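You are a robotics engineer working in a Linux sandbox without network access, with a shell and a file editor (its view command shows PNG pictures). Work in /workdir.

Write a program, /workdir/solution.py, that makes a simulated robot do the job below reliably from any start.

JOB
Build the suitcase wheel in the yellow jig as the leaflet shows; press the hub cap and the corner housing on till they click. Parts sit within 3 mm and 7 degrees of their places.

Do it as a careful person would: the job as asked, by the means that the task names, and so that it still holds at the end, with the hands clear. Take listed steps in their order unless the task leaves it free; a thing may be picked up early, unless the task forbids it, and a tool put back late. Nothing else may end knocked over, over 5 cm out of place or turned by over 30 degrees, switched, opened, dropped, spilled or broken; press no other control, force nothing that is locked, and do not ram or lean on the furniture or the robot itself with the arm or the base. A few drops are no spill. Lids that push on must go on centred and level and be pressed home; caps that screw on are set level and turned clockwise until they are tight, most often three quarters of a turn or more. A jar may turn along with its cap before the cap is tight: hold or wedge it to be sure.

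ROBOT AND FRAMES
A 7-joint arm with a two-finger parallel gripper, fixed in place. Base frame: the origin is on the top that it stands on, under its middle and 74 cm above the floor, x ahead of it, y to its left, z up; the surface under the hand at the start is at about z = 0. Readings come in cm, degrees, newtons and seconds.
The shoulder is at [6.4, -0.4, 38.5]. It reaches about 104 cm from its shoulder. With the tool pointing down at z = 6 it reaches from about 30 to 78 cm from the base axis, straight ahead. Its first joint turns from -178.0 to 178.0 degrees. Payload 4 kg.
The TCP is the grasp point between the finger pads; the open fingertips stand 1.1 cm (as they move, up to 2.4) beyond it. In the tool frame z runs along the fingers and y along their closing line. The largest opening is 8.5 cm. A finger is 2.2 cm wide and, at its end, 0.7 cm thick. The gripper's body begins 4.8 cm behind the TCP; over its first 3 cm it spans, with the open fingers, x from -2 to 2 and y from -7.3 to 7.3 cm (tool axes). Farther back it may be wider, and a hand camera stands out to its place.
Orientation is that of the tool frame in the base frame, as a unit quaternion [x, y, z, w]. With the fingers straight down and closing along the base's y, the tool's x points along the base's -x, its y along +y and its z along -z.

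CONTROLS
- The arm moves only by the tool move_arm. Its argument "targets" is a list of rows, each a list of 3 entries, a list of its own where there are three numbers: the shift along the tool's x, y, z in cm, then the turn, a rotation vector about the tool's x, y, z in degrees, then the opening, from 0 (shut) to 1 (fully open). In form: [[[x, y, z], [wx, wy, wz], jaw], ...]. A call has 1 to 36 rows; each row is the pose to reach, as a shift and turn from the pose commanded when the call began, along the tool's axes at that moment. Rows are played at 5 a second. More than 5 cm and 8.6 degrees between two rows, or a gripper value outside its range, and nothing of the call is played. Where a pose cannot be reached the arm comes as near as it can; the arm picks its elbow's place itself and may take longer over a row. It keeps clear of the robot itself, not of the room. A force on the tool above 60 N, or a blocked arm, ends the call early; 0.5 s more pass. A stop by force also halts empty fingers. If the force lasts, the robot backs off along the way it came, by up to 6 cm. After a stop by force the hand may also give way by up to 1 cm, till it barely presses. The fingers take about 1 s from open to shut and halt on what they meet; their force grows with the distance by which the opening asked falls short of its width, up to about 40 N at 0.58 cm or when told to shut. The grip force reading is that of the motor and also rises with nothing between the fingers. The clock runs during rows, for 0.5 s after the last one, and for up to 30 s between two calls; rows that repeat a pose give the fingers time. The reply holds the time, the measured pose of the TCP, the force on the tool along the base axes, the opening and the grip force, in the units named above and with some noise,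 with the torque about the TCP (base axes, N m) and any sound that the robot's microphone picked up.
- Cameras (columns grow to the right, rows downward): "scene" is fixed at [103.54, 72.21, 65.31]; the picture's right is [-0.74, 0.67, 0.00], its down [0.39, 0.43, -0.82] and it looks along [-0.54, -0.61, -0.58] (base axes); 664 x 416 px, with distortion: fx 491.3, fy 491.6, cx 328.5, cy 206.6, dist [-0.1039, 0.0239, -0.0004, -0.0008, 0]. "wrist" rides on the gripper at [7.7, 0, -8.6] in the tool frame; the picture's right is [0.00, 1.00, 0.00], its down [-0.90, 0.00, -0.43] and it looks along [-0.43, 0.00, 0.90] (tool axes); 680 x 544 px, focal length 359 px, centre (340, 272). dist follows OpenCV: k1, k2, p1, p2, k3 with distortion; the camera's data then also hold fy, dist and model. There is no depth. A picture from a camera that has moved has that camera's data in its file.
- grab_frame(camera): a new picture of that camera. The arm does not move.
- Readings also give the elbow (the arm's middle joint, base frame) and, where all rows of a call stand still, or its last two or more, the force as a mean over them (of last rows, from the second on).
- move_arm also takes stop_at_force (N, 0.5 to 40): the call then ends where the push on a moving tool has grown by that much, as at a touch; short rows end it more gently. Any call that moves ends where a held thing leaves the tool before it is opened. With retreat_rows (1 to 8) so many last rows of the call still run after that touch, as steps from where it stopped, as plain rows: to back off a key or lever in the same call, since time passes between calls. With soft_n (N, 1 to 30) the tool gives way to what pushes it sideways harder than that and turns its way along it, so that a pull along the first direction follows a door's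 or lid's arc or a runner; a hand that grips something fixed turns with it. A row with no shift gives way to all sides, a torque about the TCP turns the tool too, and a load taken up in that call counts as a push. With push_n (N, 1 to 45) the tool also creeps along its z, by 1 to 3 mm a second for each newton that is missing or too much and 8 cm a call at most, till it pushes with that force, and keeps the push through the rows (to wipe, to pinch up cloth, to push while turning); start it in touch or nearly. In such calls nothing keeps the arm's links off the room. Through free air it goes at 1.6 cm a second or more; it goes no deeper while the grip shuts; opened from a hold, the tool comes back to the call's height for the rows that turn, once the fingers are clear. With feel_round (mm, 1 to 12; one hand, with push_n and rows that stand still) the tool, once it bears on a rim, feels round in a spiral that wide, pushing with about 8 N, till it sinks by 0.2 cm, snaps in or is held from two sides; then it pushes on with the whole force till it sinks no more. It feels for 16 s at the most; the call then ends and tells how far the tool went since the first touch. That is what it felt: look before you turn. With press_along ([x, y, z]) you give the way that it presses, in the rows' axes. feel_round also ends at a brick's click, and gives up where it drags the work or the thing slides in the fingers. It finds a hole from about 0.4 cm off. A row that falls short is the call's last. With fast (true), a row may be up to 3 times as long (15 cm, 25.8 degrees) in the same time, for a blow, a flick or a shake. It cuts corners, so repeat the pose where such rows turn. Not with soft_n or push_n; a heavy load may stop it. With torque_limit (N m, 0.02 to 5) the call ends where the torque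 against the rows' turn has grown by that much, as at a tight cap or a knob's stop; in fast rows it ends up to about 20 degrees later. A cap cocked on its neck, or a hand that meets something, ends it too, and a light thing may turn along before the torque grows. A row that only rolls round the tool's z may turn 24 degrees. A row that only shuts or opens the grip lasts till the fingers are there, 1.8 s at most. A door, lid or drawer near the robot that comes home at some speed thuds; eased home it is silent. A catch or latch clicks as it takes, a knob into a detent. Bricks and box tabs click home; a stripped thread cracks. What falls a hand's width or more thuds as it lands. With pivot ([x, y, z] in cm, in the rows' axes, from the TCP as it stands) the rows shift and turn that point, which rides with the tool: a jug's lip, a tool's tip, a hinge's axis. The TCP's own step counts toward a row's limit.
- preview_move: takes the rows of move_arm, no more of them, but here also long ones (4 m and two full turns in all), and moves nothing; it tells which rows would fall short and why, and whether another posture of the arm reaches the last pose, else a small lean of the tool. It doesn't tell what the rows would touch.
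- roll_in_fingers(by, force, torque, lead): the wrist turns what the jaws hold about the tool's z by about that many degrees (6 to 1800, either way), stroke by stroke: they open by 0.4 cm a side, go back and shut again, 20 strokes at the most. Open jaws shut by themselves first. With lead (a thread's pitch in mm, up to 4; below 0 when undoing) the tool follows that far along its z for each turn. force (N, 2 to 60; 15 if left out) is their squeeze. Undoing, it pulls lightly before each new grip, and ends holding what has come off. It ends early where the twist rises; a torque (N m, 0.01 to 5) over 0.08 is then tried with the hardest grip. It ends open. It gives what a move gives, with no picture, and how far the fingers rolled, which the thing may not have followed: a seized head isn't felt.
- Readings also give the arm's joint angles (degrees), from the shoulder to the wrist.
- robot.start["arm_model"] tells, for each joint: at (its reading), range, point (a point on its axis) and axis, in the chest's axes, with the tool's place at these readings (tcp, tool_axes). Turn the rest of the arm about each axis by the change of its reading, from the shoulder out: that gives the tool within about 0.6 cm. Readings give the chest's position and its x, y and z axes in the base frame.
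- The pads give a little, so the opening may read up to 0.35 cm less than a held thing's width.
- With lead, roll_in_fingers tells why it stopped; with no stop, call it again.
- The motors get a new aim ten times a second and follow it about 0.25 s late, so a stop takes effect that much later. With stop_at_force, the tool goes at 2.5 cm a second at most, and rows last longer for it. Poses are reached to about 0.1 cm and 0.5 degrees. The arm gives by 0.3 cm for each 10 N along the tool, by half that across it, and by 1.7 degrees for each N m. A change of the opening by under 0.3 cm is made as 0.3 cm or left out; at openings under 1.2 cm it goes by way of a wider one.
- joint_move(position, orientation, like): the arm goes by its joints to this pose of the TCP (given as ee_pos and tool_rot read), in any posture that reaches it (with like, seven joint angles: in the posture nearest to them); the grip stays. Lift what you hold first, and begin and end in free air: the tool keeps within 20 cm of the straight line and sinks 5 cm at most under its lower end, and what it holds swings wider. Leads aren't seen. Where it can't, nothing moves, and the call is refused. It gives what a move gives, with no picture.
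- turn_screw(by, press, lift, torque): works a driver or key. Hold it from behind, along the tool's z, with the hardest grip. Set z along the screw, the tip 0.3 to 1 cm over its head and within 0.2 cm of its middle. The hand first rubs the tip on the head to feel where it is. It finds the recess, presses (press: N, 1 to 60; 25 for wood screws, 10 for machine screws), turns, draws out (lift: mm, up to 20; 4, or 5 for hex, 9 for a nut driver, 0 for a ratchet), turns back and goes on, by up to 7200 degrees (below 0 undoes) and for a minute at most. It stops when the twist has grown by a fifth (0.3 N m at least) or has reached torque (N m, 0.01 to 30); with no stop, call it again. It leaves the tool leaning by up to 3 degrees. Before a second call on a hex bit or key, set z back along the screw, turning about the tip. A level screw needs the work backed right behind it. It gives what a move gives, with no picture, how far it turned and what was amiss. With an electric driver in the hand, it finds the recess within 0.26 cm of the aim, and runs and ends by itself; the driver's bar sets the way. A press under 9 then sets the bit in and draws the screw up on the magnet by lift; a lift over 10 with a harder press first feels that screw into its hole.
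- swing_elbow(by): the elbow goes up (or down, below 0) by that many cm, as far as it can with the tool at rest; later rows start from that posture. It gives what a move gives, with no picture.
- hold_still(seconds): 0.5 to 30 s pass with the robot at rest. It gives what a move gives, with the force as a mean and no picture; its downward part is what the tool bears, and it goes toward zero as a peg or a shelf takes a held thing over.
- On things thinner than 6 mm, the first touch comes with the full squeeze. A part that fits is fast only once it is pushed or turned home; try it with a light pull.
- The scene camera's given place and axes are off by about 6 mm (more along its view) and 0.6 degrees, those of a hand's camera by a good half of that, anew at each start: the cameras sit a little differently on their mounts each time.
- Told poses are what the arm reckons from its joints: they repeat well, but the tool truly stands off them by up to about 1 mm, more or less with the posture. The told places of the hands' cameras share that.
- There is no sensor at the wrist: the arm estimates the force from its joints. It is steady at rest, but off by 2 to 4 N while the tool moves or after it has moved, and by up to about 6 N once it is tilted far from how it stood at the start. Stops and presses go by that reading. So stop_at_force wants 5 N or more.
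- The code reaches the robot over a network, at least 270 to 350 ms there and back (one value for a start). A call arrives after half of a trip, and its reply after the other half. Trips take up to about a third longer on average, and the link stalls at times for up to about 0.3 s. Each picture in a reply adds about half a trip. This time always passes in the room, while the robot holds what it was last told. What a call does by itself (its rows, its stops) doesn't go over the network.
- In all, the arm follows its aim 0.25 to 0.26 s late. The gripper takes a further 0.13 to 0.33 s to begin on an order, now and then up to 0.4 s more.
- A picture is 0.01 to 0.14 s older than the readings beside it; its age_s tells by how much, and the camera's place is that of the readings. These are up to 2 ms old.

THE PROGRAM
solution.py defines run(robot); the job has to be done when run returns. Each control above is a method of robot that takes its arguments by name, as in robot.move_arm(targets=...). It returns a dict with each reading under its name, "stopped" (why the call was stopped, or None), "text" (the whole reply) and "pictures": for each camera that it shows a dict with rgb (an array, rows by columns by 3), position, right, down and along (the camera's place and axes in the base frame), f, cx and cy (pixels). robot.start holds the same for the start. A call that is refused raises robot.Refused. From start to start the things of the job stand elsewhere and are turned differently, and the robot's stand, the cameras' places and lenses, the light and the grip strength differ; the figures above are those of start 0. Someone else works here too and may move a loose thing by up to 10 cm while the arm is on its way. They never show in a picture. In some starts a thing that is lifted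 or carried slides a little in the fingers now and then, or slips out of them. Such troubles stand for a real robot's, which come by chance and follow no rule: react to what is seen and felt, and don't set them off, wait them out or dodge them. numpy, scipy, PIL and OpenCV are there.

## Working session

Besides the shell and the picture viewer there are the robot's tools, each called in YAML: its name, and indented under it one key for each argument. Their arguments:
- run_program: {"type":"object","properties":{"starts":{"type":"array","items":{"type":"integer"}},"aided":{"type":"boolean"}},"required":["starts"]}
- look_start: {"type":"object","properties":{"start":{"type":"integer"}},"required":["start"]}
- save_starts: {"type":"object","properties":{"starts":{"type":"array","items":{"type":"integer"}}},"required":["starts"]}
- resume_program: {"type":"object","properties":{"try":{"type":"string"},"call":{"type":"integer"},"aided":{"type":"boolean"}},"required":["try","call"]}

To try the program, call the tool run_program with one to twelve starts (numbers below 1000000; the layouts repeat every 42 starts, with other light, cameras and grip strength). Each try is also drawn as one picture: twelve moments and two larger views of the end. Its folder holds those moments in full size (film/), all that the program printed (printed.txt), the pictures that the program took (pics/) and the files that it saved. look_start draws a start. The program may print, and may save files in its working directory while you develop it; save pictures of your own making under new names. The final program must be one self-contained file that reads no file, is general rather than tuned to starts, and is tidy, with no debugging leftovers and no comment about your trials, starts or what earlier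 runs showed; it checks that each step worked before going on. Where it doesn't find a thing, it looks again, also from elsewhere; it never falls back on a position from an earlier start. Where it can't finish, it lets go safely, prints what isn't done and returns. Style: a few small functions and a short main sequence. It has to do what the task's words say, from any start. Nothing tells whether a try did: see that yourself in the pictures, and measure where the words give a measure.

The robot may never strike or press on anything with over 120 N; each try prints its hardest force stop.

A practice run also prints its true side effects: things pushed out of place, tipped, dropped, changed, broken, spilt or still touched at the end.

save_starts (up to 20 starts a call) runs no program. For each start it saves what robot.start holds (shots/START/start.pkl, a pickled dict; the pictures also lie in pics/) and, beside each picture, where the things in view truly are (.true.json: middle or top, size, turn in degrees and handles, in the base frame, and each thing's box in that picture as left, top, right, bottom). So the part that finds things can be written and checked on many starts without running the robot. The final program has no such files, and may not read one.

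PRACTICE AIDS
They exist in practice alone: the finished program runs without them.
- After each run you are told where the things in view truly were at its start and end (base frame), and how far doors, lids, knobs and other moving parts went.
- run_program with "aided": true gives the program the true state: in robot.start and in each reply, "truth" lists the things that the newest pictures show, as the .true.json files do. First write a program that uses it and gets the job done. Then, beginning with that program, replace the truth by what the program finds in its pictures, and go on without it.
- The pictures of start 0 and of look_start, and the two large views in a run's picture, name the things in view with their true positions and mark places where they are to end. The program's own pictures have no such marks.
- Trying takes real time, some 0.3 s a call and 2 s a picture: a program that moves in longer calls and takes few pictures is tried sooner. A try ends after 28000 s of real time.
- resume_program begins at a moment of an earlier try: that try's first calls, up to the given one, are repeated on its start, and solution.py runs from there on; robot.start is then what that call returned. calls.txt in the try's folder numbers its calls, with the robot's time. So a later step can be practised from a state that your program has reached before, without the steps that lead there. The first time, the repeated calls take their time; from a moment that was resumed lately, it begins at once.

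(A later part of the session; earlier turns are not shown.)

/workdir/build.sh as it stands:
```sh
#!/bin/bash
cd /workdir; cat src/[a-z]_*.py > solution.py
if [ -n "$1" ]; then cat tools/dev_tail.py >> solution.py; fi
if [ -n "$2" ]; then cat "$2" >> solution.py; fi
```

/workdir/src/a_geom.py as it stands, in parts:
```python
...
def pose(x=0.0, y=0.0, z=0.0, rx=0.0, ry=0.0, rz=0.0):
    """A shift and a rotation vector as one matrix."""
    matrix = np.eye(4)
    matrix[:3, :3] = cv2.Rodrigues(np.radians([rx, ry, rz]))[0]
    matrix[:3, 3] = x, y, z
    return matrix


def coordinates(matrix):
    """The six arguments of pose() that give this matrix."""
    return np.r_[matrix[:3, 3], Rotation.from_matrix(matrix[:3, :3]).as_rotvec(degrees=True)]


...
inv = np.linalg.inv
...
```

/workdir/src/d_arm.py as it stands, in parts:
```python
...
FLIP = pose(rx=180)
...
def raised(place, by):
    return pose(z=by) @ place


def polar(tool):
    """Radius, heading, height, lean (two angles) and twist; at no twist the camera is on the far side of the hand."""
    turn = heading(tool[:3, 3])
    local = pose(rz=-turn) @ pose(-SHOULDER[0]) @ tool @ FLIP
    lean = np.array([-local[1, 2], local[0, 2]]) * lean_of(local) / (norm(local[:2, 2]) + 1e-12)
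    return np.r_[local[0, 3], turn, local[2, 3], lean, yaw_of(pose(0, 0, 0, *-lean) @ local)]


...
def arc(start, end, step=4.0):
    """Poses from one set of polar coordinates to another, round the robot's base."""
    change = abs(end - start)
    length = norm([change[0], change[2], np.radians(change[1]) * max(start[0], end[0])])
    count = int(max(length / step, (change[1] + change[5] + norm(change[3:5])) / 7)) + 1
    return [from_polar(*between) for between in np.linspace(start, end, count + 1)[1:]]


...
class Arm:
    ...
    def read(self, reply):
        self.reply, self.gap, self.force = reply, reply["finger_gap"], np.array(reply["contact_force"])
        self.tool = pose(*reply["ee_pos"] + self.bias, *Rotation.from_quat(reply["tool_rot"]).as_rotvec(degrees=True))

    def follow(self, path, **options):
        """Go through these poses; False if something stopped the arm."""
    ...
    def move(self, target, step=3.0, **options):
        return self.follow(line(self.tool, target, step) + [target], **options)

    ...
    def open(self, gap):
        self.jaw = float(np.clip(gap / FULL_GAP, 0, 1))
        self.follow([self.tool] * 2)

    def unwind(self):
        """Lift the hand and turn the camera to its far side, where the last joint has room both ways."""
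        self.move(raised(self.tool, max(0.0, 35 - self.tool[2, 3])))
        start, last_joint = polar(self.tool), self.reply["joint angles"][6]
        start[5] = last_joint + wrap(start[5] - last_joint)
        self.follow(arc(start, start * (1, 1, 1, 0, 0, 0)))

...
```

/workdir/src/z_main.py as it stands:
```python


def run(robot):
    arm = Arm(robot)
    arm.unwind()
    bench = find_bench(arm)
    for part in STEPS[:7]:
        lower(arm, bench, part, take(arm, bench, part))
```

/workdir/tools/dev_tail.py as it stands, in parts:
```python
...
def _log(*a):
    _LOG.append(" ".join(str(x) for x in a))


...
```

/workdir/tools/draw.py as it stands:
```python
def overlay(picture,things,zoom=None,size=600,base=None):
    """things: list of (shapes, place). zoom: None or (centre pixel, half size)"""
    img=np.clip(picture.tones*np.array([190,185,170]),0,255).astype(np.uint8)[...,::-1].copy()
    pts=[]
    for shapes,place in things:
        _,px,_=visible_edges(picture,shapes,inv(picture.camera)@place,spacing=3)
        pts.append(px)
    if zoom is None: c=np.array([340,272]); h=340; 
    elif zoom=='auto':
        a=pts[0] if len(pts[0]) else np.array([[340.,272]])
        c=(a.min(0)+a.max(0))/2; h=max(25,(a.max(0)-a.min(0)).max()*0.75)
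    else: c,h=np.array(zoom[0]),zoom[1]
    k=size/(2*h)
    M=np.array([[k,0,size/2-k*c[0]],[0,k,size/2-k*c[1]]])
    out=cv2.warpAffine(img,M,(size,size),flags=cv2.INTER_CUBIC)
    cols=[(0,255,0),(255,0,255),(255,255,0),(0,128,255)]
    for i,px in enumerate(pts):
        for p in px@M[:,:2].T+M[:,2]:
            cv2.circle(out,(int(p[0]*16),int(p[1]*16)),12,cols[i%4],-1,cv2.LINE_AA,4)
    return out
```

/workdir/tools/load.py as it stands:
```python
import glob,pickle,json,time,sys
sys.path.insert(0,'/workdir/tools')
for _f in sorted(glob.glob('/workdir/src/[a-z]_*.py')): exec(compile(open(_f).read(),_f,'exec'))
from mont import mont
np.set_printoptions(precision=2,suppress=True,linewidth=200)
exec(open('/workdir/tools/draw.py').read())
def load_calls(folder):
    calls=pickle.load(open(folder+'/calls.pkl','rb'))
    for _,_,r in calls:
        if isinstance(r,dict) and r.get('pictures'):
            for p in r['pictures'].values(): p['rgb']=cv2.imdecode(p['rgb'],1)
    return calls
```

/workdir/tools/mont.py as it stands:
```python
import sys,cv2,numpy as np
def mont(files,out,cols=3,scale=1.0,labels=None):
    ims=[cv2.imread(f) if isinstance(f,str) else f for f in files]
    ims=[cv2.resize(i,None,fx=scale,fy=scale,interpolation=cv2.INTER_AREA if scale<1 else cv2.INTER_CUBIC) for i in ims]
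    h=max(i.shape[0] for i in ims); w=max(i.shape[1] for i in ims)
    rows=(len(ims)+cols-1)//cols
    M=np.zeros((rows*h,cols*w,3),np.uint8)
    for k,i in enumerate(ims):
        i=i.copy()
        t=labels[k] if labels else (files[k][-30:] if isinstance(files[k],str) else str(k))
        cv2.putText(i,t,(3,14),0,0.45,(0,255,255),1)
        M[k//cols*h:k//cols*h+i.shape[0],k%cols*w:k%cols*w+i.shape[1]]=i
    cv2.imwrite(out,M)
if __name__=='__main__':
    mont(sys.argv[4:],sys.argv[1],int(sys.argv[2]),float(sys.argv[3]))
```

View /workdir/runs/009_start1/ov0.jpg

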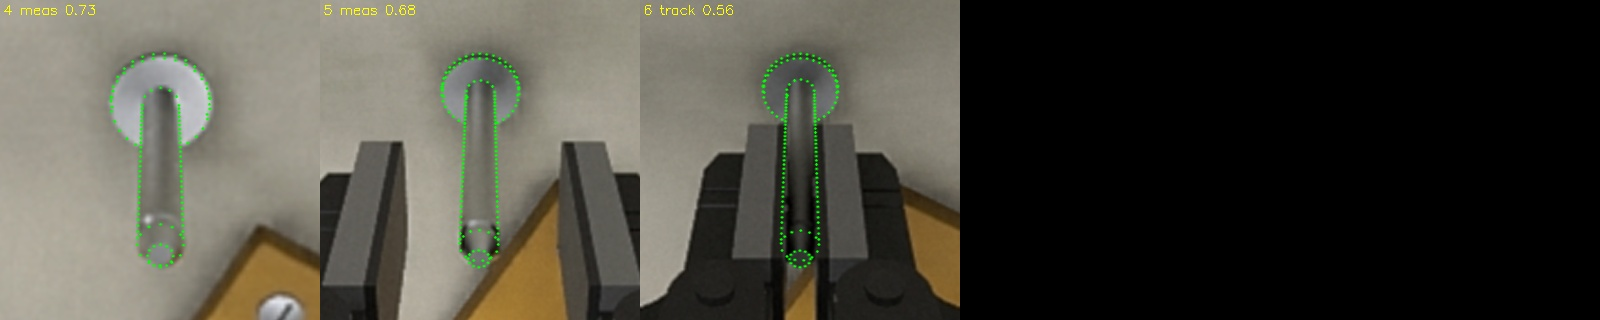

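```bash
cd /workdir; grep move runs/008_start28/log.txt | tail -16 | cut -c1-100; python - <<'E'
exec(open('/workdir/tools/load.py').read())
C=load_calls('runs/009_start1')
prev=None
for i,(n,k,r) in enumerate(C):
    if isinstance(r,dict) and 'ee_pos' in r:
        T=pose(*r['ee_pos'],*Rotation.from_quat(r['tool_rot']).as_rotvec(degrees=True))
        if prev is not None and n=='move_arm' and 9<i<23:
            row=k['targets'][-1]; print(i,np.r_[row[0],row[1]],'got-asked',coordinates(inv(prev@pose(*row[0],*row[1]))@T),r['joint angles'])
        prev=T
print(C[-1][2]['text']); print(C[20][2]['text'])
E
```

```text
#17 move n=2 t=30.4 p=[50.79, 16.84, 12.33] F=[1.2, 2.0, -0.1] gap=0.0 el=69 q7=-10  
#18 move n=4 t=32.1 p=[50.91, 16.86, 3.76] F=[0.4, 1.3, 0.7] gap=0.0 el=63 q7=-11  
#20 move n=3 t=34.1 p=[50.92, 16.89, 3.65] F=[0.7, 1.0, 0.1] gap=0.0 el=63 q7=-11  
#21 move n=3 t=35.5 p=[50.92, 16.89, 3.57] F=[0.4, 1.4, -0.2] gap=0.0 el=63 q7=-11  
#22 move n=3 t=37.0 p=[50.95, 16.88, 3.45] F=[0.4, 1.4, -0.1] gap=0.0 el=63 q7=-11  
#23 move n=3 t=38.4 p=[50.94, 16.89, 3.35] F=[0.6, 1.4, 0.2] gap=0.0 el=63 q7=-11  
#24 move n=3 t=39.8 p=[50.92, 16.88, 3.24] F=[0.8, 1.4, 0.1] gap=0.0 el=62 q7=-11  
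#25 move n=3 t=41.2 p=[50.93, 16.9, 3.16] F=[0.8, 1.3, 0.2] gap=0.0 el=62 q7=-11  
#26 move n=3 t=42.6 p=[50.95, 16.91, 3.13] F=[1.4, 1.3, 2.0] gap=0.0 el=62 q7=-11  
#27 move n=3 t=44.1 p=[50.95, 16.91, 3.13] F=[1.0, 1.1, 3.0] gap=0.0 el=62 q7=-11  
#28 move n=3 t=45.5 p=[50.95, 16.91, 3.13] F=[0.5, 0.9, 5.1] gap=0.0 el=62 q7=-11  
#29 move n=3 t=46.9 p=[50.95, 16.91, 3.13] F=[-0.2, 0.8, 7.3] gap=0.0 el=62 q7=-11  
#30 move n=3 t=48.4 p=[50.95, 16.91, 3.13] F=[-0.8, 0.4, 9.4] gap=0.0 el=62 q7=-11  
#31 move n=3 t=49.8 p=[50.95, 16.91, 3.13] F=[-1.5, 0.2, 11.3] gap=0.0 el=62 q7=-11  
#32 move n=3 t=51.2 p=[50.95, 16.91, 3.13] F=[-2.1, 0.0, 13.5] gap=0.0 el=62 q7=-11  
#33 move n=5 t=53.1 p=[50.87, 16.82, 11.63] F=[-0.3, 2.0, -0.7] gap=0.0 el=68 q7=-9  
11 [ 0.1   0.05 -0.02 -0.18 -0.1   0.27] got-asked [-0.01 -0.05 -0.05 -0.15  0.01  0.23] [22.9, 63.4, -11.8, 57.4, 12.4, 60.5, -4.8]
12 [-0.02  0.03 -0.03  0.33 -0.06 -0.34] got-asked [ 0.01  0.03 -0.05  0.08  0.29 -0.27] [22.4, 63.2, -12.2, 57.8, 12.3, 60.1, -4.0]
13 [-0.01 -0.03  0.05 -0.08 -0.29  0.27] got-asked [-0.04 -0.05  0.04 -0.02 -0.21  0.2 ] [22.7, 63.5, -12.0, 57.2, 12.2, 60.7, -4.5]
14 [ 0.08  0.06  5.13  0.02  0.21 -0.2 ] got-asked [ 0.    0.04  0.02 -0.02 -0.21  0.2 ] [22.9, 68.0, -11.3, 57.3, 12.6, 56.2, -4.6]
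16 [-0.01 -0.06  0.28 -0.02  0.32 -0.14] got-asked [ 0.1  -0.05  0.01 -0.35  0.17 -0.33] [23.1, 67.9, -11.2, 58.0, 12.9, 55.0, -4.5]
17 [-0.09  0.07 -0.07  0.37 -0.23  0.27] got-asked [-0.03  0.    0.01  0.39  0.07  0.2 ] [22.6, 67.9, -11.6, 58.0, 12.4, 55.3, -4.3]
18 [ 0.03 -0.   -0.01 -0.39 -0.07 -0.2 ] got-asked [-0.02  0.07  0.   -0.03 -0.16 -0.27] [22.9, 68.1, -11.4, 57.6, 12.7, 55.8, -4.2]
19 [ 0.02 -0.07  0.3   0.03  0.16  0.27] got-asked [ 0.02 -0.02  0.03 -0.03 -0.16  0.2 ] [23.0, 68.4, -11.2, 57.5, 12.6, 55.5, -4.7]
20 [ 0. -0.  0. -0.  0.  0.] got-asked [-0.   -0.   -0.01 -0.    0.    0.  ] [23.0, 68.4, -11.2, 57.5, 12.6, 55.5, -4.7]
22 [-0.01 -0.01 -2.   -0.    0.   -0.  ] got-asked [ 0.01  0.01 -0.   -0.    0.    0.  ] [22.9, 66.6, -11.4, 57.6, 12.3, 57.1, -4.5]
clock: 43.5
ee_pos: [57.68, 23.82, 14.5]
tool_rot: [0.998, 0.069, 0.003, -0.003]
contact_force: [0.5, 0.8, -1.3]
torque: [-0.12, 0.02, -0.09]
finger_gap: 0.0
gripper_force: 28.0
joint angles: [19.9, 50.8, -8.5, 78.8, 8.4, 50.6, -22.8]
elbow: [36.79, 10.6, 65.2]
joints allow a turn about the tool's z of: [200.0, -230.0]
chest position: [0.0, 0.01, 38.48]
chest axes: [[1.0, 0.0, 0.0], [0.0, 1.0, 0.0], [0.0, 0.0, 1.0]]
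stopped in row 7: the held thing left the tool; the commanded pose is now the measured one
clock: 38.6
ee_pos: [62.99, 29.91, 5.3]
tool_rot: [0.966, 0.257, -0.003, 0.0]
contact_force: [-0.3, 0.8, 0.1]
mean force: [-0.4, 0.81, 0.06]
torque: [-0.2, -0.2, -0.01]
finger_gap: 0.6
gripper_force: 33.8
joint angles: [23.0, 68.4, -11.2, 57.5, 12.6, 55.5, -4.7]
elbow: [42.21, 14.78, 54.1]
joints allow a turn about the tool's z of: [200.0, -200.0]
chest position: [0.0, 0.01, 38.48]
chest axes: [[1.0, 0.0, 0.0], [0.0, 1.0, 0.0], [0.0, 0.0, 1.0]]
```

View /workdir/runs/009_start1/film.png

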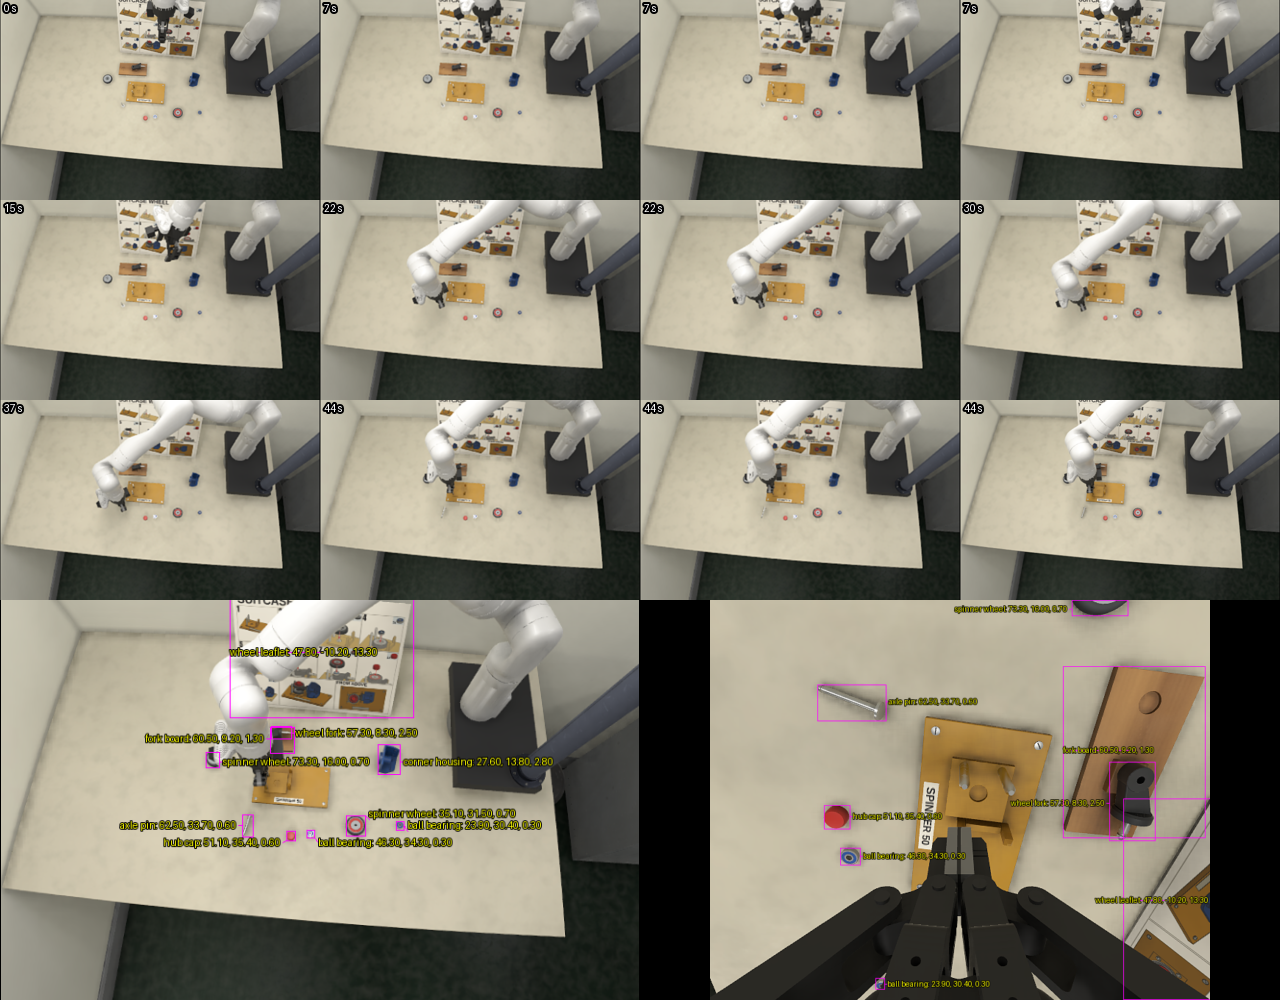

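```bash
cd /workdir; cp src/z_main.py /tmp/z_main_keep.py; cat > /tmp/exp.py <<'E'

def _run(robot):
    arm = Arm(robot)
    arm.unwind()
    T = pose(56, 20, 14, rz=0) @ FLIP
    arm.follow(arc(polar(arm.tool), polar(raised(T, 4))))
    arm.move(T)
    def seq(name, steps, hold=1):
        T0 = arm.tool; total = np.zeros(3); out = []
        for s in steps:
            s = np.atleast_2d(np.array(s, float))
            arm.read(robot.move_arm(targets=[[list(x), [0, 0, 0], 1.0] for x in s] + [[list(s[-1]), [0, 0, 0], 1.0]] * hold))
            total += s[-1]
            out.append(np.round(((inv(T0) @ arm.tool)[:3, 3] - total) * 100).astype(int).tolist())
        _log("RES", name, " ".join(f"{a},{b},{c}" for a, b, c in out))
    seq("x", [(0.04, 0, 0)] * 5 + [(-0.04, 0, 0)] * 6 + [(0.04, 0, 0)] * 3)
    seq("y", [(0, 0.04, 0)] * 5 + [(0, -0.04, 0)] * 6 + [(0, 0.04, 0)] * 3)
    seq("down", [(0, 0, 0.5)] * 3 + [(0.06, 0, .5), (-0.06, 0, .5), (0, 0.06, .5), (0, -0.06, .5), (0, .06, .5), (0, 0, .5), (0, 0, .5)])
    seq("bob", [[(0, 0, -1), (0, 0, -1), (0, 0, -.5), (0, 0, 0)]] * 4 + [[(x, y, -1), (x, y, -1), (x, y, -.5), (x, y, 0)] for x, y in ((.06, 0), (-.06, 0), (0, .06), (0, -.06), (0, .06))])
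    seq("wait", [(0, 0, -2), (0, 0, 0), (0, 0, 0), (0, 1, 0), (0, 0, 0), (0, 0, 0), (1, 0, 0), (0, 0, 0), (0, 0, 0)], 0)
E
./build.sh dev /tmp/exp.py
```

```text
(no output)
```

run_program:
  starts: [1,0,14]

```text
start 1: the program ran to its end; ended at 88 s after 60 calls; force stops 0; side effects: none; picture: runs/010_start1/film.png
truly, at the start (base frame, cm): axle pin middle [63.1, 30.0, 2.7], turned -1.0 degrees; spinner wheel middle [73.3, 16.0, 0.7], turned 6.0 degrees; ball bearing middle [46.3, 34.3, 0.3], turned -141.0 degrees; wheel fork middle [57.3, 8.3, 2.5], turned 19.0 degrees; ball bearing middle [23.9, 30.4, 0.3], turned -158.0 degrees; spinner wheel middle [35.1, 31.5, 0.7], turned 161.0 degrees; hub cap middle [51.1, 35.4, 0.6], turned 22.0 degrees; corner housing middle [27.6, 13.8, 2.8], turned -156.0 degrees; wheel leaflet middle [47.8, -10.2, 13.3], turned 179.0 degrees; fork board middle [60.5, 9.2, 1.3], turned -178.0 degrees
truly, at the end (base frame, cm): axle pin middle [63.1, 30.0, 2.7], turned -1.0 degrees; spinner wheel middle [73.3, 16.0, 0.7], turned 6.0 degrees; ball bearing middle [46.3, 34.3, 0.3], turned -141.0 degrees; wheel fork middle [57.3, 8.3, 2.5], turned 19.0 degrees; ball bearing middle [23.9, 30.4, 0.3], turned -158.0 degrees; spinner wheel middle [35.1, 31.5, 0.7], turned 161.0 degrees; hub cap middle [51.1, 35.4, 0.6], turned 22.0 degrees; corner housing middle [27.6, 13.8, 2.8], turned -156.0 degrees; fork board middle [60.5, 9.2, 1.3], turned -178.0 degrees; wheel leaflet middle [47.8, -10.2, 13.3], turned 179.0 degrees

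start 0: the program ran to its end; ended at 84 s after 60 calls; force stops 0; side effects: none; picture: runs/010_start0/film.png
truly, at the start (base frame, cm): axle pin middle [86.2, 12.2, 2.7], turned 20.0 degrees; spinner wheel middle [72.5, 29.5, 0.7], turned -55.0 degrees; ball bearing middle [40.5, 19.5, 0.3], turned 111.0 degrees; wheel fork middle [67.0, 3.3, 2.5], turned 24.0 degrees; ball bearing middle [28.4, 13.9, 0.3], turned -10.0 degrees; spinner wheel middle [38.6, 27.7, 0.7], turned 178.0 degrees; hub cap middle [29.8, -2.4, 0.6], turned 161.0 degrees; corner housing middle [42.4, 12.2, 2.8], turned -163.0 degrees
truly, at the end (base frame, cm): axle pin middle [86.2, 12.2, 2.7], turned 20.0 degrees; spinner wheel middle [72.5, 29.5, 0.7], turned -55.0 degrees; ball bearing middle [40.5, 19.5, 0.3], turned 111.0 degrees; wheel fork middle [67.0, 3.3, 2.5], turned 24.0 degrees; ball bearing middle [28.4, 13.9, 0.3], turned -10.0 degrees; spinner wheel middle [38.6, 27.7, 0.7], turned 178.0 degrees; corner housing middle [42.4, 12.2, 2.8], turned -163.0 degrees; fork board middle [70.0, 4.5, 1.3], turned -173.0 degrees; wheel leaflet middle [63.2, -13.3, 13.3], turned -175.0 degrees

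start 14: the program ran to its end; ended at 88 s after 60 calls; force stops 0; side effects: none; picture: runs/010_start14/film.png
truly, at the start (base frame, cm): axle pin middle [73.9, 21.1, 2.7], turned 100.0 degrees; spinner wheel middle [48.7, 6.2, 0.7], turned -112.0 degrees; ball bearing middle [80.7, 17.3, 0.3], turned -127.0 degrees; wheel fork middle [72.7, 5.3, 2.5], turned 2.0 degrees; ball bearing middle [45.6, 27.7, 0.3], turned 115.0 degrees; spinner wheel middle [30.9, 17.3, 0.7], turned 153.0 degrees; hub cap middle [63.8, 7.1, 0.6], turned -35.0 degrees; corner housing middle [36.2, 8.1, 2.8], turned 177.0 degrees
truly, at the end (base frame, cm): axle pin middle [73.9, 21.1, 2.7], turned 100.0 degrees; spinner wheel middle [48.7, 6.2, 0.7], turned -112.0 degrees; ball bearing middle [80.7, 17.3, 0.3], turned -127.0 degrees; wheel fork middle [72.7, 5.3, 2.5], turned 2.0 degrees; ball bearing middle [45.6, 27.7, 0.3], turned 115.0 degrees; spinner wheel middle [30.9, 17.3, 0.7], turned 153.0 degrees; hub cap middle [63.8, 7.1, 0.6], turned -35.0 degrees; corner housing middle [36.2, 8.1, 2.8], turned 177.0 degrees; fork board middle [75.9, 5.3, 1.3], turned 165.0 degrees; wheel leaflet middle [45.0, -13.6, 13.3], turned 175.0 degrees
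```

```bash
cd /workdir; grep -h RES runs/010_*/log.txt
```

```text
RES x -5,-2,0 6,1,2 2,0,1 -2,0,1 -6,0,1 -2,0,1 2,0,1 6,0,1 -6,-1,0 -2,1,1 3,0,1 -1,0,1 -5,0,1 6,-1,2
RES y -4,-2,-1 -5,-5,2 -10,0,1 -2,2,1 -3,-3,1 -3,1,1 -3,5,1 -8,2,0 -4,-3,1 -3,1,1 -9,0,2 0,6,0 -1,0,0 -1,-3,0
RES down -5,1,4 -3,-3,4 -9,1,4 -10,-1,-2 -5,5,1 -6,-1,3 -3,7,2 -9,1,0 -3,-2,0 -6,-5,-1
RES bob 0,3,5 0,6,2 -2,6,0 -4,6,1 3,4,7 0,11,-1 -3,6,3 -3,4,5 -3,4,5
RES wait 8,0,-5 7,1,-5 7,1,-4 3,-3,-4 2,-3,-3 2,-3,-4 8,7,0 6,5,-1 6,5,-1
RES x -4,-1,-3 4,-3,0 0,-3,-1 -4,-3,-1 1,-2,-1 5,-2,-2 0,-1,-4 4,-1,-2 -2,-1,-2 2,0,-1 6,-1,-1 2,0,-1 -2,-1,-1 3,-1,-1
RES y 0,-4,-1 0,-8,-1 2,-2,0 2,-7,0 2,-11,0 2,-7,0 2,-3,0 0,-11,0 0,-5,0 0,-1,1 0,-9,1 0,-12,1 -1,-3,1 -1,-7,1
RES down -4,10,-2 -5,-4,-4 -2,7,1 -7,4,3 3,5,2 -3,1,1 0,4,-5 -5,2,1 -1,-2,-2 -8,-2,0
RES bob 5,4,-4 7,3,-3 3,4,-3 0,6,0 6,2,-3 6,5,6 2,7,-6 10,3,4 7,5,-4
RES wait -6,0,-1 -6,-1,2 -5,-1,1 0,-3,2 -1,-2,3 -1,-2,3 2,-3,3 -1,-3,2 -1,-3,3
RES x -5,0,2 -4,-6,1 -8,-6,0 -4,-2,1 -8,-3,0 -4,-3,0 0,-3,0 -3,-7,1 -5,-1,1 -2,-1,2 -6,-10,0 0,2,0 -5,1,-1 -9,1,-1
RES y 0,-4,0 7,-3,3 7,-7,2 0,-3,1 8,-1,1 1,-5,3 7,-4,3 7,0,1 7,4,1 4,-6,4 5,-2,3 4,-6,3 5,-10,3 6,-1,2
RES down -2,-2,2 3,-5,-3 -1,-1,3 -5,-2,5 1,-3,1 -2,-7,0 -3,1,0 1,-7,1 -4,-2,-2 -5,-5,3
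RES bob -1,4,-2 1,-1,0 1,-1,-6 4,5,-3 3,3,-1 1,5,-7 9,2,-8 4,-1,-10 1,2,2
RES wait 2,0,-5 4,1,-2 5,1,-3 7,-3,-2 7,-2,-2 7,-2,-2 -1,0,0 -1,-5,-3 -2,-4,-2
```

```bash
cd /workdir && cat build.sh && wc -l src/* tools/*
```

```text
#!/bin/bash
cd /workdir; cat src/[a-z]_*.py > solution.py
if [ -n "$1" ]; then cat tools/dev_tail.py >> solution.py; fi
if [ -n "$2" ]; then cat "$2" >> solution.py; fi
  140 src/a_geom.py
   92 src/b_models.py
  189 src/c_vision.py
  112 src/d_arm.py
  114 src/e_find.py
   76 src/f_plan.py
  143 src/g_work.py
    8 src/z_main.py
   26 tools/col.py
  130 tools/dev_tail.py
   20 tools/draw.py
   38 tools/ev_find.py
   30 tools/leaf.py
   12 tools/load.py
   17 tools/m1.py
   42 tools/m2.py
   30 tools/m3.py
   95 tools/meas.py
   95 tools/measl.py
   15 tools/mont.py
   17 tools/tab.py
   56 tools/tri.py
 1497 total
```

```bash
cd /workdir && cat src/a_geom.py src/b_models.py
```

```text
"""Builds the suitcase wheel in its jig: pin, wheel, bearing, fork, bearing, wheel, hub cap, corner housing.

Parts are found by colour, and measured on the table, in the hand and in the jig by fitting their shapes to the
edges in the hand camera's pictures. Lengths are in cm, angles in degrees, forces in N.
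"""
from dataclasses import dataclass, replace
from functools import cached_property

import cv2
import numpy as np
from scipy.ndimage import gaussian_filter1d
from scipy.spatial.transform import Rotation

# ---------------------------------------------------------------- poses (4 x 4, cm and degrees)


def pose(x=0.0, y=0.0, z=0.0, rx=0.0, ry=0.0, rz=0.0):
    """A shift and a rotation vector as one matrix."""
    matrix = np.eye(4)
    matrix[:3, :3] = cv2.Rodrigues(np.radians([rx, ry, rz]))[0]
    matrix[:3, 3] = x, y, z
    return matrix


def coordinates(matrix):
    """The six arguments of pose() that give this matrix."""
    return np.r_[matrix[:3, 3], Rotation.from_matrix(matrix[:3, :3]).as_rotvec(degrees=True)]


def apply(matrix, points):
    return np.asarray(points, float) @ matrix[:3, :3].T + matrix[:3, 3]


inv = np.linalg.inv
norm = np.linalg.norm


def yaw_of(matrix):
    return np.degrees(np.arctan2(matrix[1, 0], matrix[0, 0]))


def lean_of(matrix):
    """How far the z axis is from pointing straight up."""
    return np.degrees(np.arccos(np.clip(matrix[2, 2], -1, 1)))


def wrap(angle):
    return (angle + 180) % 360 - 180


# ---------------------------------------------------------------- shapes


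class Prism:
    """A convex outline drawn out from low to high along an axis; with low == high, a mere marking."""

    def __init__(self, outline, low, high, axis=2):
        self.outline, self.low, self.high = np.array(outline, float), low, high
        self.axes = np.roll(np.eye(3), -1 - axis, 0)
        side = np.roll(self.outline, -1, 0) - self.outline
        outward = np.c_[side[:, 1], -side[:, 0]] / norm(side, axis=1)[:, None]
        self.normals = np.vstack([outward @ self.axes[:2], self.axes[2], -self.axes[2]])
        self.offsets = np.r_[(outward * self.outline).sum(1), high, -low]

    def distance(self, points):
        return (points @ self.normals.T - self.offsets).max(-1)

    def hides(self, points, eye):
        """Whether the solid stands between each point and the eye."""
        if self.high == self.low:
            return np.zeros(len(points), bool)
        rate = (eye - points) @ self.normals.T + 1e-12
        cross = (self.offsets - 0.02 - points @ self.normals.T) / rate
        enter = np.where(rate < 0, cross, 0).max(1)
        return enter < np.where(rate > 0, cross, 1).min(1)

    def segments(self, eye):
        low, high = (np.c_[self.outline, np.full(len(self.outline), h)] for h in (self.low, self.high))
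        rims = [(high, np.roll(high, -1, 0))]
        return rims + [(low, np.roll(low, -1, 0)), (low, high)] if self.high > self.low else rims

    @cached_property
    def skeleton(self):
        """The corners, and points all along the edges."""
        corners = [np.c_[self.outline, [height] * len(self.outline)] @ self.axes for height in (self.low, self.high)]
        return np.vstack(corners + [self.edges(np.full(3, 99.0), 0.4)[0]])

    def edges(self, eye, step):
        """Points along the edges, with the edges' directions."""
        points, tangents = [np.zeros((0, 3))], [np.zeros((0, 3))]
        for starts, ends in self.segments(self.axes @ eye):
            for start, end in zip(starts, ends):
                count = int(norm(end - start) / step)
                points.append(start + np.outer((np.arange(count) + 1) / (count + 1), end - start))
                tangents.append(np.tile(end - start, (count, 1)))
        return np.vstack(points) @ self.axes, np.vstack(tangents) @ self.axes


class Drum(Prism):
    """A cylinder; with low == high, a circle on a face."""

    def __init__(self, radius, low, high, at=(0, 0), axis=2):
        self.radius, self.at = radius, np.array(at, float)
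        super().__init__(self.at + radius * circle(16), low, high, axis)

    def segments(self, eye):
        toward = eye[:2] - self.at
        spread = np.arccos(min(1, self.radius / norm(toward)))
        angles = np.arctan2(toward[1], toward[0]) + np.array([-spread, spread])
        flanks = self.at + self.radius * np.c_[np.cos(angles), np.sin(angles)]
        return [(np.c_[flanks, [self.low] * 2], np.c_[flanks, [self.high] * 2])]

    def edges(self, eye, step):
        points, tangents = super().edges(eye, step)
        spokes = circle(max(12, int(6.3 * self.radius / step)))
        for height in {self.low, self.high}:
            points = np.vstack([points, np.c_[self.at + self.radius * spokes, [height] * len(spokes)] @ self.axes])
            tangents = np.vstack([tangents, np.c_[-spokes[:, 1], spokes[:, 0], [0] * len(spokes)] @ self.axes])
        return points, tangents


def circle(count):
    angles = np.arange(count) * 2 * np.pi / count
    return np.c_[np.cos(angles), np.sin(angles)]


def box(x0, x1, y0, y1, z0, z1):
    return Prism([(x0, y0), (x1, y0), (x1, y1), (x0, y1)], z0, z1)


def ring(radius, height, at=(0, 0), axis=2):
    return Drum(radius, height, height, at, axis)


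def hidden(shapes, points, eye):
    return np.any([shape.hides(points, eye) for shape in shapes], axis=0)


def skeleton(shapes):
    return np.vstack([shape.skeleton for shape in shapes])


# ---------------------------------------------------------------- what the things look like

PLATE_TOP, PIN_TIP, STEM_TIP = 0.8, 6.65, 6.2
JIG = [box(-6, 13.5, -5.5, 5.5, 0.06, PLATE_TOP), box(-2.99, 2.68, -2.79, 2.79, PLATE_TOP, 1.42), ring(0.85, 1.42),
       box(-0.27, 7.27, -5.11, -3.69, 0.82, 0.82), box(3, 3.68, -0.77, 2.77, PLATE_TOP, 1.9),
       box(3, 3.68, -1.55, -0.77, PLATE_TOP, 3.75), box(3, 3.68, 2.77, 3.55, PLATE_TOP, 3.75),
       *[ring(0.37, 0.92, (x, y)) for x in (-5, 12.5) for y in (-4.5, 4.5)],
       *[Drum(0.39, 1.42, 5.62, (-2.44, y)) for y in (-1.7, 1.7)],
       *[ring(0.2, 6.22, (-2.44, y)) for y in (-1.7, 1.7)]]
TYRE = Drum(2.48, 0.27, 1.03)
HOUSING_SIDE = [(1, -2.78), (2.61, -2.78), (4.6, -1.65), (4.78, -1.14), (4.78, 2.78), (1, 2.78)]
BOARD = [box(-8.3, 6.7, -3.5, 3.5, 0, 0.8), box(-0.7, 2.1, -1.3, 1.5, 0.8, 1.7), Drum(0.25, 1.7, 2.5)]
ROBOT_BASE = [box(-14, 13, -14, 22, 4, 9.8)]
LEAFLET = [box(-21, 21, 0, 0.5, height, height + 2) for height in range(0, 30, 2)]
LEAFLET_LEAN = 28
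LEAFLET_PRINT = {
    (0.62, 0.42, 0.2): [(-18, 22.3), (-15.5, 21.3), (-12, 21.8), (-7.5, 4.3), (-1, 3.1), (2.5, 3.1), (3, 4.6),
                        (7.5, 2.5), (7.5, 5), (7.5, 7.3), (17.5, 2.5), (17.5, 5), (17.5, 7.3), (11, 7.6)],
    (0.2, 0.28, 0.45): [(-12, 4.3), (-1.3, 5.5), (0.3, 7), (14.3, 4.7), (14.3, 6.3)],
    (1.0, 1.0, 1.05): [(5.4, 2.5), (5.4, 5), (5.4, 7.3), (19.5, 2.5), (19.5, 7), (8, 0.6), (17, 0.6), (-9.3, 6.8),
                       (3, 7.3), (-15, 19), (-12, 25), (-7, 2.1), (-7.5, 7.3), (-18, 14), (-18, 25.5)],
}


@dataclass(eq=False)
class Part:
    """A part in its own frame, whose z is up when it is mounted; the jig's origin lies under its pocket."""
    name: str
    shapes: list
    seat: tuple                     # its origin in the jig when mounted
    width: float                    # between the pads
    band: tuple                     # the heights that the pads cover
    patch: tuple                    # the colour that gives it away, and the least and greatest length of that patch
    mark: tuple                     # colour, radius and height of a circle on it that tells it from the others
    rest: float = 0                 # the height of its origin where it waits
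    grip: tuple = None              # x, y and turn of the place to take it, unless it is round


PIN = Part("axle pin", [Drum(0.8, 0, 0.21), Drum(0.295, 0.21, 5.12), ring(0.16, 5.42)],
           (0, 0, 1.2), 0.6, (2.9, 5.4), ("steel", 1, 12), ("grey", 0.55, 0.2))
GREY_WHEEL = Part("lower wheel", [TYRE, ring(2.0, 1.3), ring(0.99, 1.3)],
                  (0, 0, 1.42), 5, (0.25, 1.1), ("black", 4.2, 7), ("grey", 1.5, 1.3))
RED_WHEEL = Part("upper wheel", [TYRE, *[ring(radius, 1.3) for radius in (2.0, 1.83, 1.21, 0.32)]],
                 (0, 0, 4.5), 5, (0.25, 1.1), ("red", 3, 4.8), ("red", 1.52, 1.3))
BEARING = [Drum(0.93, 0, 0.6), *[ring(radius, 0.6) for radius in (0.785, 0.487, 0.305)]]
LOWER_BEARING = Part("lower bearing", BEARING, (0, 0, 2.2), 1.9, (0.15, 0.6), ("blue", 0.9, 2.6), ("blue", 0.63, 0.6))
UPPER_BEARING = replace(LOWER_BEARING, name="upper bearing", seat=(0, 0, 4.4))
CAP = Part("hub cap", [Drum(1.085, 0, 0.87), ring(0.95, 1.1)],
           (0, 0, 5.8), 2.2, (0.2, 0.9), ("red", 1.6, 3.6), ("red", 0.4, 1.1))
FORK = Part("wheel fork",
            [Drum(1.06, -0.79, 0.79), ring(0.3, 0.79), Prism([(0.3, -0.98), (3, -0.3), (3, 2.12), (0.3, 0.76)], -0.72, 0.72),
             Drum(1.66, 3.19, 3.81, (1, 0), 0), ring(1.51, 3, (1, 0), 0), Drum(0.39, 3.81, 5.75, (1, 0), 0),
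             ring(0.19, 6.19, (1, 0), 0)],
            (0, 0, 3.6), 2.12, (-0.5, 0.8), ("black", 4.2, 9), ("black", 0.7, 0.8), rest=2.5, grip=(0.3, 0.07, 14))
HOUSING = Part("corner housing",
               [Drum(1.6, 0, 0.6, axis=0), ring(0.44, 0, axis=0), box(0.6, 0.99, -2.78, 2.78, -2.78, 2.78),
                Drum(0.845, 0.99, 2.99, axis=0), ring(0.44, 2.99, axis=0), Prism(HOUSING_SIDE, -2.78, -2.42),
                Prism([(-y, x) for x, y in HOUSING_SIDE], 2.42, 2.78, 1)],
               (3.8, 1, 3.6), 5.6, (-0.8, 2.8), ("blue", 4.5, 13), ("blue", 0.1, 0), rest=2.8, grip=(1.4, 0, 0))
STEPS = [PIN, GREY_WHEEL, LOWER_BEARING, FORK, UPPER_BEARING, RED_WHEEL, CAP, HOUSING]

CAMERA_IN_TOOL = pose(7.7, 0, -8.6, ry=-25.48) @ pose(rz=90)
FULL_GAP = 8.5


def fingertip(gap):
    """How far the fingertips stand beyond the TCP at this opening."""
    return np.sqrt(5.749 ** 2 - (gap / 2 - 0.57) ** 2) - 3.27


def pads(gap):
    tip, inner = fingertip(gap), gap / 2
    face = [(tip - 3.75, -1.1), (tip - 0.4, -1.1), (tip, -0.7), (tip, 0.7), (tip - 0.4, 1.1), (tip - 3.75, 1.1)]
    return [Prism(face, *sorted(side * (inner + np.array(layer))), 1)
            for side in (-1, 1) for layer in ((0.01, 0.16), (0.16, 0.675))]


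def fingers(gap):
    """The pads, fingers and links with a little to spare, and the gripper's body."""
    tip, inner = fingertip(gap), gap / 2
    links = [(min(inner, 2.5), -8), (7.3, -8), (inner + 3.2, tip - 4.6), (inner + 2, tip - 3.75), (inner, tip - 3.75)]
    return [box(-1.15, 1.15, inner - 0.05, inner + 0.75, tip - 3.8, tip + 0.03),
            box(-1.15, 1.15, -inner - 0.75, -inner + 0.05, tip - 3.8, tip + 0.03),
            box(-0.85, 0.85, inner, inner + 1.6, tip - 3.8, tip - 0.5),
            box(-0.85, 0.85, -inner - 1.6, -inner, tip - 3.8, tip - 0.5),
            Prism(links, -2, 2, 0), Prism([(-y, z) for y, z in links[::-1]], -2, 2, 0),
            box(-3, 3, -4.3, 4.3, -9, -6.2)]


WRIST = [box(3, 10.3, -2.7, 2.7, -13, -7), Drum(4.8, -17, -7.5), Drum(9, -31, -17)]
```

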